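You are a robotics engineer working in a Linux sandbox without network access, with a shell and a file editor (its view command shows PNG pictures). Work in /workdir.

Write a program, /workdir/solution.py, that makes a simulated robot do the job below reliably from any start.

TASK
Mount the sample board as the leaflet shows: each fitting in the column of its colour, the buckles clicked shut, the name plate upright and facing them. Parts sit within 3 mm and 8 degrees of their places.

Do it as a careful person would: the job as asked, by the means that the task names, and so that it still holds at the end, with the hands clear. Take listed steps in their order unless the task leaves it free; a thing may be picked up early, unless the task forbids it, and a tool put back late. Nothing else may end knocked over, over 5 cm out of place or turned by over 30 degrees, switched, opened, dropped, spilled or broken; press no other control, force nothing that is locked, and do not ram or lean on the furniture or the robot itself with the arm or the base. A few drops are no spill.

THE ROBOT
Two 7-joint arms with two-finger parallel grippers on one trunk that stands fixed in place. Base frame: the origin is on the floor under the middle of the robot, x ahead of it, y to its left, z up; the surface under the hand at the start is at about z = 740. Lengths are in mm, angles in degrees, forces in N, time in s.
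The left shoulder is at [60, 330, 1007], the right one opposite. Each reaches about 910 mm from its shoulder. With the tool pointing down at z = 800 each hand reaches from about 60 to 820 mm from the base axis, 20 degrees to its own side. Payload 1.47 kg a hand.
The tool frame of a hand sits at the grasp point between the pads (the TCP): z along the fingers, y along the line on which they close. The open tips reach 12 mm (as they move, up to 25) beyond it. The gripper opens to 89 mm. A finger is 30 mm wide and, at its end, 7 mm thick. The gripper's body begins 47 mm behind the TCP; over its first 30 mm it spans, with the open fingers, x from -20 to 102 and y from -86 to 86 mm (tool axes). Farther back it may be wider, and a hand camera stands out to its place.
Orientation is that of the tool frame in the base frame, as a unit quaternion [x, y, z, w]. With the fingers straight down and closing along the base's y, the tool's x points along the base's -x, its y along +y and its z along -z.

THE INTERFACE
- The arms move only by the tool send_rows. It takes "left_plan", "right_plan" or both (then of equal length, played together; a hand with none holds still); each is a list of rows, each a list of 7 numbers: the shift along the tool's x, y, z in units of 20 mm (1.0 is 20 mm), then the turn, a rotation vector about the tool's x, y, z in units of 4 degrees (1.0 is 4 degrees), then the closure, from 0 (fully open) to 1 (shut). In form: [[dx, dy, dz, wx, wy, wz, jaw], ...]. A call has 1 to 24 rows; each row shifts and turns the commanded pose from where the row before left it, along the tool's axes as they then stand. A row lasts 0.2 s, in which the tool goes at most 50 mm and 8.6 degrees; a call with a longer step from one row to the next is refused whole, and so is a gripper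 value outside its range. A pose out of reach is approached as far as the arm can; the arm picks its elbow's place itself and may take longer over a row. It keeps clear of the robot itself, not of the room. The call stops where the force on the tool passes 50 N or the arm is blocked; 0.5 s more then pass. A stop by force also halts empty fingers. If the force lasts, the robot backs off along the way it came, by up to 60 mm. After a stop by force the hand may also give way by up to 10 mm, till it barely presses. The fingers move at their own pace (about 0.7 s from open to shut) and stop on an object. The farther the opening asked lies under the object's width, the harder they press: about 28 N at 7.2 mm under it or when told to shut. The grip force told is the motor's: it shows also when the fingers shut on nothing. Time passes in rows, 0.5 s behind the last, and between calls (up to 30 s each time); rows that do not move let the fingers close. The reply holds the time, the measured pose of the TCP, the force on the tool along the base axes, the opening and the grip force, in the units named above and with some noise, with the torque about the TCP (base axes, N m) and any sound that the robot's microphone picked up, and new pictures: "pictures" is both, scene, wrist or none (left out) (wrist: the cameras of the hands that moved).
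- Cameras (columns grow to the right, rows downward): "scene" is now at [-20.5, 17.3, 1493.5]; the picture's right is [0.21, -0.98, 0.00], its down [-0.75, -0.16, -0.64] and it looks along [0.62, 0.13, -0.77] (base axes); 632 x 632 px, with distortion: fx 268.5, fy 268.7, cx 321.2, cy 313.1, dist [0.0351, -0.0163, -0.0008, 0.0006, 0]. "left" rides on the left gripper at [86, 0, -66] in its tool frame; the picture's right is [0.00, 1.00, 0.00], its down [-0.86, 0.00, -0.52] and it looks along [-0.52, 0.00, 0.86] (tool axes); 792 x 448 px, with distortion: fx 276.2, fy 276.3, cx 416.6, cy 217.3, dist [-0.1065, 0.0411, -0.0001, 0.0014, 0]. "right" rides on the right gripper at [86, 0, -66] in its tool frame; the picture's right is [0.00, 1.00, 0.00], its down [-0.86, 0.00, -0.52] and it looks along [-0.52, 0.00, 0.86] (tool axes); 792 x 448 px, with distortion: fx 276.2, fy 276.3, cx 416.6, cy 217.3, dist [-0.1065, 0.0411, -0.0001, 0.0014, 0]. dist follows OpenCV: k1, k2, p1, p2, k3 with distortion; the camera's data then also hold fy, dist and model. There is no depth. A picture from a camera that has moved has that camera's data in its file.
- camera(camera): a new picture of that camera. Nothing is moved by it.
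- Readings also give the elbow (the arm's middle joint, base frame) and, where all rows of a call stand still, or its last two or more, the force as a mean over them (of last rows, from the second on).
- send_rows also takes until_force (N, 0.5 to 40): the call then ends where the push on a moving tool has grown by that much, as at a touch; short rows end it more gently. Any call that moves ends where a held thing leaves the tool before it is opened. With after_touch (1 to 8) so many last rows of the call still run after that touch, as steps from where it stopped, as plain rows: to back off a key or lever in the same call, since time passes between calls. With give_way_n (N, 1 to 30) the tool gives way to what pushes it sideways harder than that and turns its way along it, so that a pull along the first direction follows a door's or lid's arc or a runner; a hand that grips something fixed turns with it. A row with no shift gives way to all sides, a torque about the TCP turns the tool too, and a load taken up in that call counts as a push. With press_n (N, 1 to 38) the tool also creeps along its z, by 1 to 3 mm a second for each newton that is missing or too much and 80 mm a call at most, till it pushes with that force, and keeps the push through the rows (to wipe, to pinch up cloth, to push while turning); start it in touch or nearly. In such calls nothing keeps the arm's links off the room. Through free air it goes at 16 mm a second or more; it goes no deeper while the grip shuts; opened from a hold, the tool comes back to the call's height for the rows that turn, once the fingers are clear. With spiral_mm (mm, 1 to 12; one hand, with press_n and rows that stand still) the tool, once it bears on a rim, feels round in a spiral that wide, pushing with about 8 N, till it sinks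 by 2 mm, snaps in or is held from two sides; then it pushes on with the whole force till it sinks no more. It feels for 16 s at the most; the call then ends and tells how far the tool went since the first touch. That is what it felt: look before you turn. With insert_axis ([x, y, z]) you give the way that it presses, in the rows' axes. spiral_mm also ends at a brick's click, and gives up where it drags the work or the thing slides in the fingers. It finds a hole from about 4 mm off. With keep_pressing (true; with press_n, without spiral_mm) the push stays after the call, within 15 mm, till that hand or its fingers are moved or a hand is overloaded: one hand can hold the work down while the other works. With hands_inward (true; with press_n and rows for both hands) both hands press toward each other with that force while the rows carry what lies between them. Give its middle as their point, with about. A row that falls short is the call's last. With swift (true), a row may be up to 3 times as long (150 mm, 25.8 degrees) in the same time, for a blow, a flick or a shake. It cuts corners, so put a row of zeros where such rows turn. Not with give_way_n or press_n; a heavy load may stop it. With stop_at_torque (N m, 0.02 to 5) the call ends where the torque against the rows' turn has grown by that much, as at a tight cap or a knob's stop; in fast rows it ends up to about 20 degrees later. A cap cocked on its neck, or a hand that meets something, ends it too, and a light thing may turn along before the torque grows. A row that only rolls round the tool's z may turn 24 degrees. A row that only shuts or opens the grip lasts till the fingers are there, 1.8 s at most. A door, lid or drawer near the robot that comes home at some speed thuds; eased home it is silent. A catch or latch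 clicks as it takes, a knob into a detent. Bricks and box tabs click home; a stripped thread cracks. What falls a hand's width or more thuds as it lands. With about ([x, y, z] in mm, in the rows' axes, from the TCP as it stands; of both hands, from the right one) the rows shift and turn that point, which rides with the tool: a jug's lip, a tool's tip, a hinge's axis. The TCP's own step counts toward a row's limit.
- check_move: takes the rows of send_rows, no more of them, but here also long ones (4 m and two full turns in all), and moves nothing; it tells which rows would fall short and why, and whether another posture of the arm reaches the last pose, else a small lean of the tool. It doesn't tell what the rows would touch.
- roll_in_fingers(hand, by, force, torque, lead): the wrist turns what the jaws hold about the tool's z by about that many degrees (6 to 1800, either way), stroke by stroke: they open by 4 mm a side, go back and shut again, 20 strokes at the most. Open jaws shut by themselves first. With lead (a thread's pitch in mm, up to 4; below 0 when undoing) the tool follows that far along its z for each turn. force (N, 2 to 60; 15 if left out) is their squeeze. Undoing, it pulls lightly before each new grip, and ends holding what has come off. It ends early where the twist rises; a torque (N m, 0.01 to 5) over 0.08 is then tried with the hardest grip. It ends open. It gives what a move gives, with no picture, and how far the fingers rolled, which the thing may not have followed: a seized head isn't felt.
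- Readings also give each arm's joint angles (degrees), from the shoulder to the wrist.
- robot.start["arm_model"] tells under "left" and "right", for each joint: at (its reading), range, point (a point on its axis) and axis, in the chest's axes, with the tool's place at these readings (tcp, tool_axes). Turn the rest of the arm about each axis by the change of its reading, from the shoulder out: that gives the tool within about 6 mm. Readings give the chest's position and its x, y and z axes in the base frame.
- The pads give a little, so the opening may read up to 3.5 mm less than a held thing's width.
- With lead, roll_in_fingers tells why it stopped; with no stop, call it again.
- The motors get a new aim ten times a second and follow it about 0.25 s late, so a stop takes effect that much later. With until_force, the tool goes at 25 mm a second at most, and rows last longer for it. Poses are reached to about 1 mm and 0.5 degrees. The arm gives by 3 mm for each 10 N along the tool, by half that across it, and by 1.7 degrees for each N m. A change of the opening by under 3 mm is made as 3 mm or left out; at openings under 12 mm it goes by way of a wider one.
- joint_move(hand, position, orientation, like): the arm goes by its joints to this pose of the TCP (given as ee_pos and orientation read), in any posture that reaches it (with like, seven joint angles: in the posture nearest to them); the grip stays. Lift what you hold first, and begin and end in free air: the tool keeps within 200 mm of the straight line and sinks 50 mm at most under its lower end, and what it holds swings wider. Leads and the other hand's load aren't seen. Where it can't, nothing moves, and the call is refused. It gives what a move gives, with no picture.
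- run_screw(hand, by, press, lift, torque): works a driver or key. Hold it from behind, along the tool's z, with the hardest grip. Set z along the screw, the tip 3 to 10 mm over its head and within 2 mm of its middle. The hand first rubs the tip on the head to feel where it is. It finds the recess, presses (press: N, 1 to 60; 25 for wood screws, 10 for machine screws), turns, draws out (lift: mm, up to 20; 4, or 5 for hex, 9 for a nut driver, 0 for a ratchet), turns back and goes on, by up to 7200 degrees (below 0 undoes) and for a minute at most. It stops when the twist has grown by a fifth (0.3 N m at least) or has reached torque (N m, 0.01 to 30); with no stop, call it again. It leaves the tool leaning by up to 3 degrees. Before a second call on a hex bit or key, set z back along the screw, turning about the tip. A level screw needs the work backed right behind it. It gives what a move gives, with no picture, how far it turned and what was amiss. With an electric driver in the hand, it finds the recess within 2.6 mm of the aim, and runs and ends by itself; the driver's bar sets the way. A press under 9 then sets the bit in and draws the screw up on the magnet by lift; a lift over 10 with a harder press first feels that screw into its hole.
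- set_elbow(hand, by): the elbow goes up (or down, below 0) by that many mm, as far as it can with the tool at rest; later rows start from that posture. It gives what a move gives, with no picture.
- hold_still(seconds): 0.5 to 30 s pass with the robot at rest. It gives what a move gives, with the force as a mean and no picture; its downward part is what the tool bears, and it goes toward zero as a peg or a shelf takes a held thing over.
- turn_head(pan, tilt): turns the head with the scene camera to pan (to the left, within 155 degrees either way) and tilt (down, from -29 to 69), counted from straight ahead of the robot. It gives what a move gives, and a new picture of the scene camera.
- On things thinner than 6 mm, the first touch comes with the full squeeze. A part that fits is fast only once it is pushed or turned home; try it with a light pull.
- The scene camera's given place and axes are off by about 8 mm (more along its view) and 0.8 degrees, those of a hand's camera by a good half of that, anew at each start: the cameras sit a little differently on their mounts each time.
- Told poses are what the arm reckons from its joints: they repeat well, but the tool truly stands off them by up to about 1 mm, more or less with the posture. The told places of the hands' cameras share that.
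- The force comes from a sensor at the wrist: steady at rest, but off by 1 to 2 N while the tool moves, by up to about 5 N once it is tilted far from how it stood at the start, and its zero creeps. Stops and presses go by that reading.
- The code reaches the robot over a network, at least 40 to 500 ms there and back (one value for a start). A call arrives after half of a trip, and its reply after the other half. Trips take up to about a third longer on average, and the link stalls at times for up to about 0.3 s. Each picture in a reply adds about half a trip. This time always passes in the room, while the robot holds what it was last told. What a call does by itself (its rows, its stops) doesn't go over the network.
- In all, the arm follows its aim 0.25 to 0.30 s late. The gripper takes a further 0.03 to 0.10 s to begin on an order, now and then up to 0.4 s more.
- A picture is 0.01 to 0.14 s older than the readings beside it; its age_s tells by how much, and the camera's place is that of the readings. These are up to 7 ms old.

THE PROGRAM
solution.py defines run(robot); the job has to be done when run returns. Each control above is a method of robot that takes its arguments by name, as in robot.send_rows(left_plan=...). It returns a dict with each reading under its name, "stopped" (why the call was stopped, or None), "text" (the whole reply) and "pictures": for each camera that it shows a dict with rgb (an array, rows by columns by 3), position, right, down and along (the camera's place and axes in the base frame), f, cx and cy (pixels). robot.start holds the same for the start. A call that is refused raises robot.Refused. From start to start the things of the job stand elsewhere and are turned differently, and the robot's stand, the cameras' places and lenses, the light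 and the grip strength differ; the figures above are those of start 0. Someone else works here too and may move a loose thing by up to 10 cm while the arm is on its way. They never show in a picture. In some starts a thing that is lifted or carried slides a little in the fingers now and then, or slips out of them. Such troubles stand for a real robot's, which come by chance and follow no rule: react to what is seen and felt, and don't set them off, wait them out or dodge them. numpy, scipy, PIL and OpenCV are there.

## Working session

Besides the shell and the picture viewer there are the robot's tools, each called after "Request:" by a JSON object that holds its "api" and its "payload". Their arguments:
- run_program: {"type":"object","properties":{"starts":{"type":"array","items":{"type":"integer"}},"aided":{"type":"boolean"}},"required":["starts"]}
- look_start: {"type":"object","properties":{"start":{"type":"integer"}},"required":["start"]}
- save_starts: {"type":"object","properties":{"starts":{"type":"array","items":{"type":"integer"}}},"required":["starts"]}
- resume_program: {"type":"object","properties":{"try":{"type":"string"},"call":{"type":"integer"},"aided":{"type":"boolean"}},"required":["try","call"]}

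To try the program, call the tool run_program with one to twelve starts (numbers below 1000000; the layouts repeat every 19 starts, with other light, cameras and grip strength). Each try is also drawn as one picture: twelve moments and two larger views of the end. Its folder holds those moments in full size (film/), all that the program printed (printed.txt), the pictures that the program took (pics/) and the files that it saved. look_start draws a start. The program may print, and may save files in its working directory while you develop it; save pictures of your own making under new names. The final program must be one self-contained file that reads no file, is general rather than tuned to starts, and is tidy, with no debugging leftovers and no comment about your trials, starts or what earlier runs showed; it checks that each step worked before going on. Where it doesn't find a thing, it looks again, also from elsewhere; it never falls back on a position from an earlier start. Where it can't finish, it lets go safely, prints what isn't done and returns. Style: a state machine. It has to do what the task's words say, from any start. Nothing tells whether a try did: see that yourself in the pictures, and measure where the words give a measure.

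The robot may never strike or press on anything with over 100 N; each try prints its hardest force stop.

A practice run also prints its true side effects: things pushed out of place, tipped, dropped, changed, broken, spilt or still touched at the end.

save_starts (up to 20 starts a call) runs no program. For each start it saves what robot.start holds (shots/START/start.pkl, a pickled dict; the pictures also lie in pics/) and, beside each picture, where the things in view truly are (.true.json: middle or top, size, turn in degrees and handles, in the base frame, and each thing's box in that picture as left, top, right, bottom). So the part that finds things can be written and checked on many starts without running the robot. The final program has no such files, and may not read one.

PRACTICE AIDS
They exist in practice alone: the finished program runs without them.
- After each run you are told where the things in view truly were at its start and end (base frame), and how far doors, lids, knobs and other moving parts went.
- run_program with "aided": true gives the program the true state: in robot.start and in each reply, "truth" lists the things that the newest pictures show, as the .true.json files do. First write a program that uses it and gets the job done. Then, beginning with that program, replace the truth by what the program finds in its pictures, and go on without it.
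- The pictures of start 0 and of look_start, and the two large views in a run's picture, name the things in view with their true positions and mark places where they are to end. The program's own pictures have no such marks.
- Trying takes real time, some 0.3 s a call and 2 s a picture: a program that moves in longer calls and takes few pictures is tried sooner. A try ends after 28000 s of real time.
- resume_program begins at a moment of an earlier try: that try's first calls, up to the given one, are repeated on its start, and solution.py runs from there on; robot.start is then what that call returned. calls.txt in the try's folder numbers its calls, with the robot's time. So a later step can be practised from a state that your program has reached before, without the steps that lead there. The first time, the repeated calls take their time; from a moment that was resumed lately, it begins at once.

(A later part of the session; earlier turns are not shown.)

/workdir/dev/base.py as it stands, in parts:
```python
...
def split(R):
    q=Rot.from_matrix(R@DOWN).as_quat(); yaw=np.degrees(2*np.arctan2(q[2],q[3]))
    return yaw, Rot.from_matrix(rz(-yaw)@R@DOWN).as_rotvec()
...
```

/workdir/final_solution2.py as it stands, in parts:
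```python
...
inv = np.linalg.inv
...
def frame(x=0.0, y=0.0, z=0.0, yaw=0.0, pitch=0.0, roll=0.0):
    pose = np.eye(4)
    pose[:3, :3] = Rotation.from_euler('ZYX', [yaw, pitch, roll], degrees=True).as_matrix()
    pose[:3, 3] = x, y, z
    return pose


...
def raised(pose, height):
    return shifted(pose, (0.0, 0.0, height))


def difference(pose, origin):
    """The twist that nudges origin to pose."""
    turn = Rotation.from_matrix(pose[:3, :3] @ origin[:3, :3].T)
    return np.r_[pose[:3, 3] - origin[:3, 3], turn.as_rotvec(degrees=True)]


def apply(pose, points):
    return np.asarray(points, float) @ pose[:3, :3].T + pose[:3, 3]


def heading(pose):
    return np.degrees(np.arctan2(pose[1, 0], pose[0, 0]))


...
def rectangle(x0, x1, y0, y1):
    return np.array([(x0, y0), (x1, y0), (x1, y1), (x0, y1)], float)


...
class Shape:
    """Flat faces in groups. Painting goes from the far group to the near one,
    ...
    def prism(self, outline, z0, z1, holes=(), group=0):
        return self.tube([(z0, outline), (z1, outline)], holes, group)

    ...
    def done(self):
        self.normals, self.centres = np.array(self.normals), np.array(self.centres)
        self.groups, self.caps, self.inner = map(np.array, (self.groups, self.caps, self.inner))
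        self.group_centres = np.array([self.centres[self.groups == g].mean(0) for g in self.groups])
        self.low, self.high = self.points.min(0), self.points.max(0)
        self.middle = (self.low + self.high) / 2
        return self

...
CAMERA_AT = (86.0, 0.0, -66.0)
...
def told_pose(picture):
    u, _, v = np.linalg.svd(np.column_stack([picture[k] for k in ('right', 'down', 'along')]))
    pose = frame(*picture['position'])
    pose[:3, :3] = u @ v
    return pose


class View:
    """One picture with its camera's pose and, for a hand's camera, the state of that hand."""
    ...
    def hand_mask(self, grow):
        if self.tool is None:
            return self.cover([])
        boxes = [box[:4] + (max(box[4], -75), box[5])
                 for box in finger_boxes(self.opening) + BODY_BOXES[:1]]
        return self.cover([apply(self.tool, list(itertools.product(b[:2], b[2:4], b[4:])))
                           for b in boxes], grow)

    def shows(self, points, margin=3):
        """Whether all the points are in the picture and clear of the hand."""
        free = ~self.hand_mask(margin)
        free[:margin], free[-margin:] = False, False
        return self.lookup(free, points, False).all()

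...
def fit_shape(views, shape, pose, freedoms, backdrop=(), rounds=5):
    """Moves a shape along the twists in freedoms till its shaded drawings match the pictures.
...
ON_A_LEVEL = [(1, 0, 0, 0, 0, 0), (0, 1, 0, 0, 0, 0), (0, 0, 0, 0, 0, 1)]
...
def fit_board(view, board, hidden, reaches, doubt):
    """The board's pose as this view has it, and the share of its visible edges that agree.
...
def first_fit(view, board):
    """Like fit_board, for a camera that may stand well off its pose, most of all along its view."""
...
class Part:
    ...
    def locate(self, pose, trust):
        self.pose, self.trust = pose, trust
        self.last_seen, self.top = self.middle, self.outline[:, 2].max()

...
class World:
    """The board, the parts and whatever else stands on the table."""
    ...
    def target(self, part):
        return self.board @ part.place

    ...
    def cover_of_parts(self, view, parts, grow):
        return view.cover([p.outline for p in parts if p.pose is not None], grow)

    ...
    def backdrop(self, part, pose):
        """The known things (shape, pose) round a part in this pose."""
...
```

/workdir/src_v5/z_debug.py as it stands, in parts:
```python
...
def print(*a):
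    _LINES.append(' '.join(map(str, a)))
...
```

View /workdir/v/a.png

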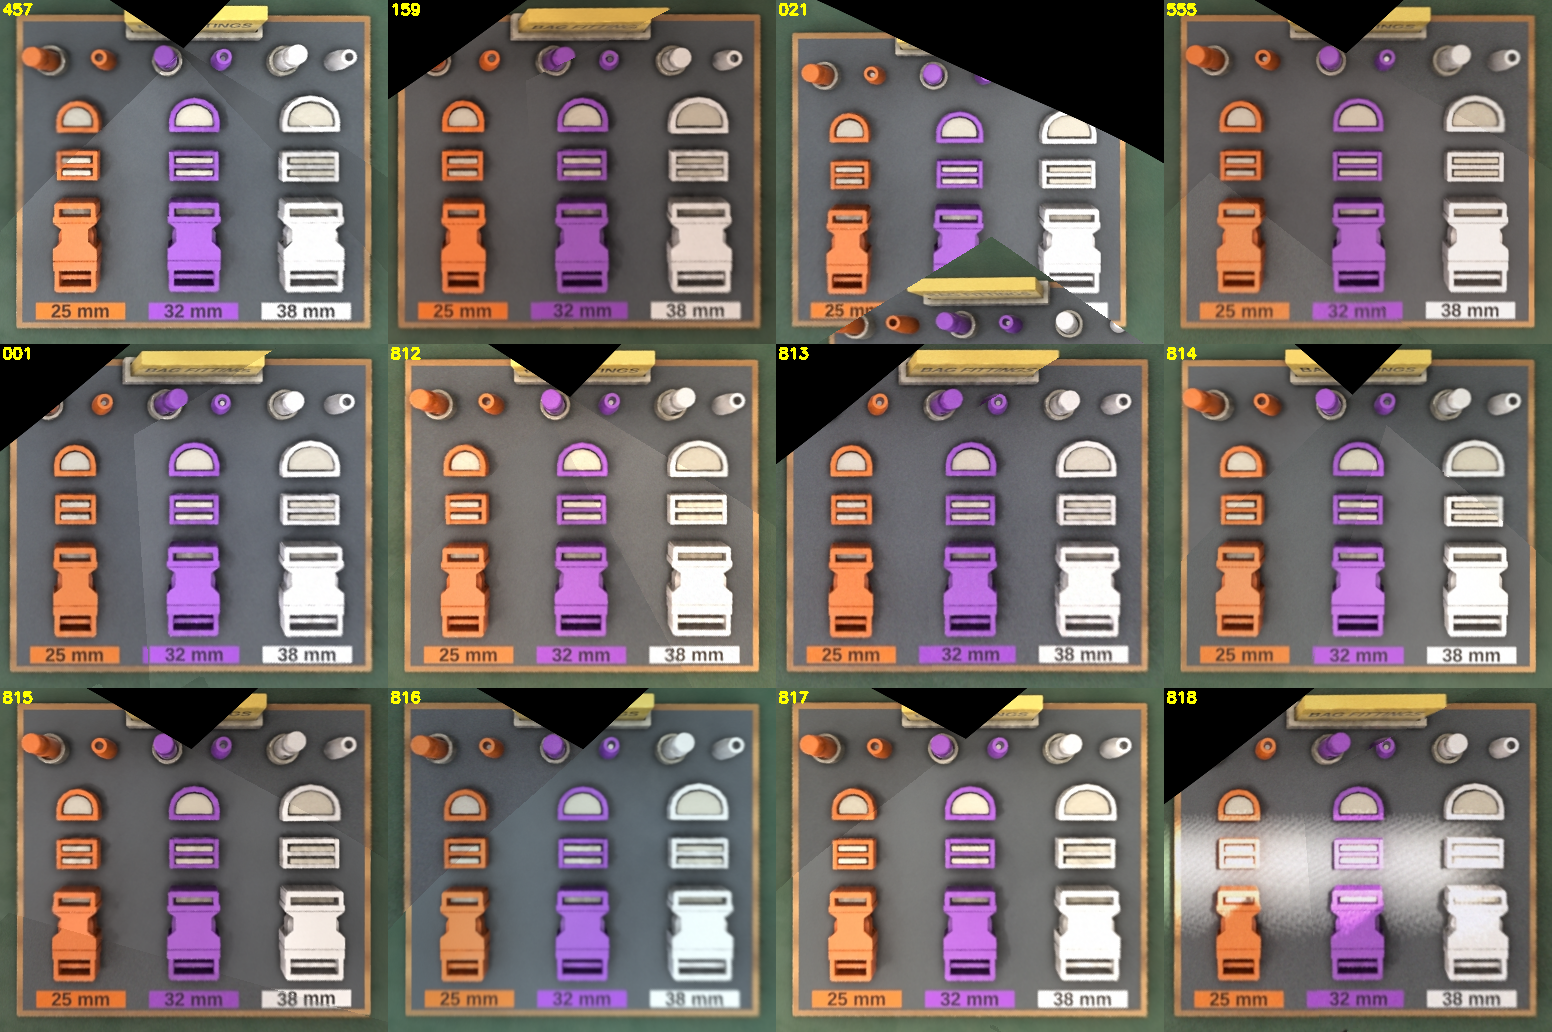

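View /workdir/v/b.png

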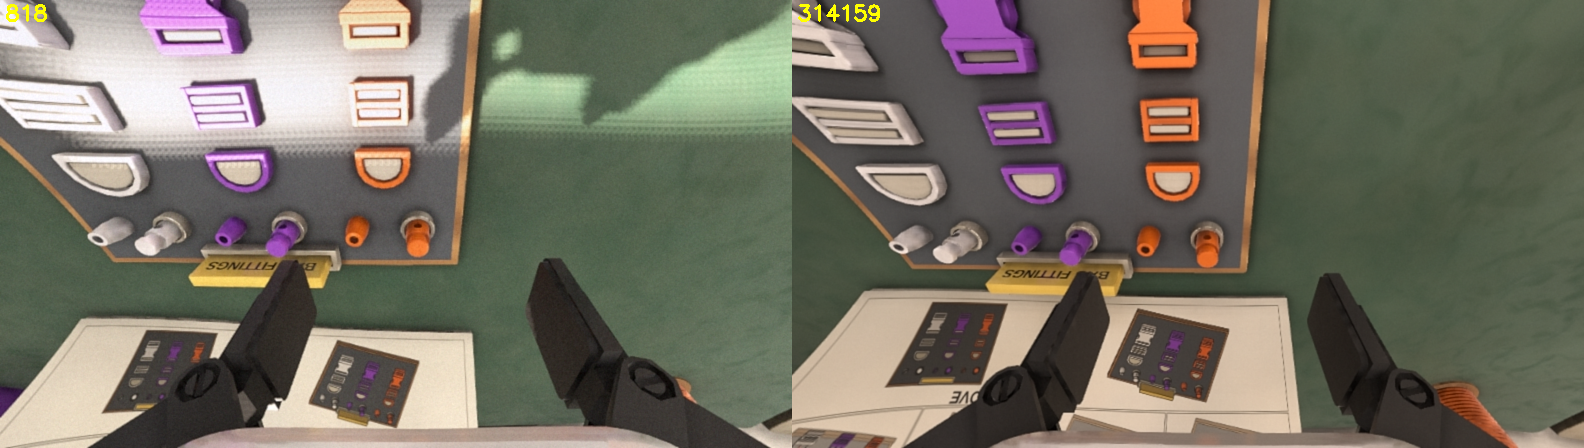

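```bash
cd /workdir && python dev/endcheck.py 054 40021 -v; cat > dev/end21.py <<'EOF'
exec(open('/workdir/dev/lg.py').read())
def note(*a): pass
d='/workdir/runs/054_start40021'
fs=sorted((f[:-4] for f in glob.glob(d+'/pics/*.png') if 'scene' not in f),key=lambda f:int(f.split('/')[-1].split('_')[0]))
for f in fs[-5:-3]:
    p=json.load(open(f+'.json')); p['rgb']=cv2.imread(f+'.png')[...,::-1]
    cam=told_pose(p); mount=np.eye(4); mount[:3,:3]=np.array([[0,1,0],[-.857,0,-.515],[-.515,0,.857]]).T; mount[:3,3]=CAMERA_AT
    v=View(p,cam,cam@inv(mount)); W=World()
    b,sh=first_fit(v,frame(537.5,120,756))
    W.board=frame(*b[:2,3],756,heading(b)); v.pose=W.board@inv(b)@v.pose
    for q in W.parts: q.locate(W.target(q),1)
    b,sh=fit_board(v,W.board,v.hand_mask(25)|W.cover_of_parts(v,W.parts,6),(10,7,4,2.5,1.5),(3,.4)); v.pose=W.board@inv(b)@v.pose
    for q in W.parts:
        if q.kind=='buckle prong':
            back=Shape().prism(rectangle(-26,-2,-q.shape.high[1]+1,q.shape.high[1]-1),0,12,[rectangle(-21,-9.3,5-q.shape.high[1],q.shape.high[1]-5)]).prism(rectangle(-17,-13.3,5-q.shape.high[1],q.shape.high[1]-5),3,9).done()
            if v.shows(apply(q.pose,back.points)):
                P,sc=fit_shape([v],back,raised(q.pose,-.6),ON_A_LEVEL,W.backdrop(q,q.pose),7)
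                print(f[-9:],'board %.2f'%sh,q.colour,difference(P,q.pose)[[0,1,5]].round(1),'score %.2f'%sc)
cv2.imwrite('/workdir/v/b.png',np.hstack([cv2.imread(f+'.png') for f in fs[-5:-3]]))
EOF
python dev/end21.py; md5sum solution.py final_solution2.py runs/054_start812/solution.py
```

```text
   021 /701_left purple prong [1.5 1.7 3.3] housing [-0.4  3.4  4. ] board share 0.09 res 1.22
   021 /701_left orange prong [ 3.3  3.5 -0.8] housing [-4.2  0.4 -2.8] board share 0.09 res 0.98
   021 /703_left white prong [ 2.   0.  -4.9] housing [-2.2 -0.5  3.2] board share 0.65 res 1.06
   021 /703_left purple prong [ 1.6  2.3 -4.6] housing [-2.3  1.7  6.1] board share 0.65 res 1.19
   021 /703_left orange prong [-2.3  3.1  1.7] housing [-4.9  2.5  0.4] board share 0.65 res 1.14
021 {'orange': (-2.3, 3.1, 1.7, 0.8), 'purple': (1.6, 2.3, -4.6, 0.2)}
/701_left board 0.93 white [-0.7  0.4  0.1] score 0.97
/701_left board 0.93 purple [-1.1  1.4 -0.3] score 0.96
/701_left board 0.93 orange [-1.4  0.8  0.2] score 0.90
/703_left board 0.93 white [-0.7  0.5 -0. ] score 0.97
/703_left board 0.93 purple [-1.1  1.5 -0.3] score 0.95
/703_left board 0.93 orange [-1.3  0.6 -0.5] score 0.95
2fd2947e1f58274840d0d377c24c2046  solution.py
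2fd2947e1f58274840d0d377c24c2046  final_solution2.py
2fd2947e1f58274840d0d377c24c2046  runs/054_start812/solution.py
```

View /workdir/v/b.png

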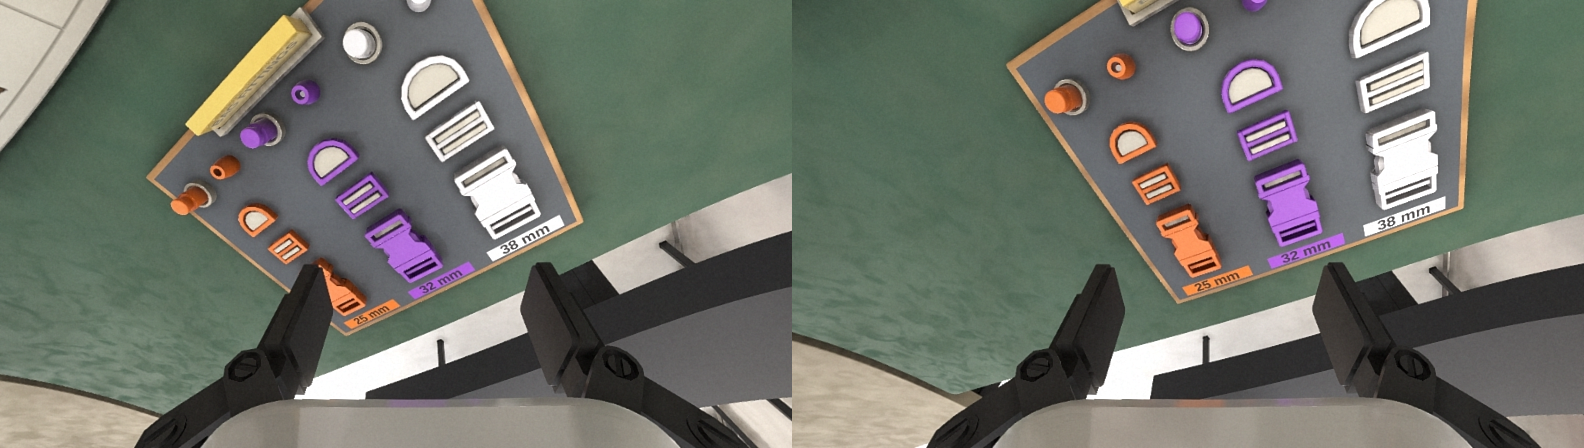

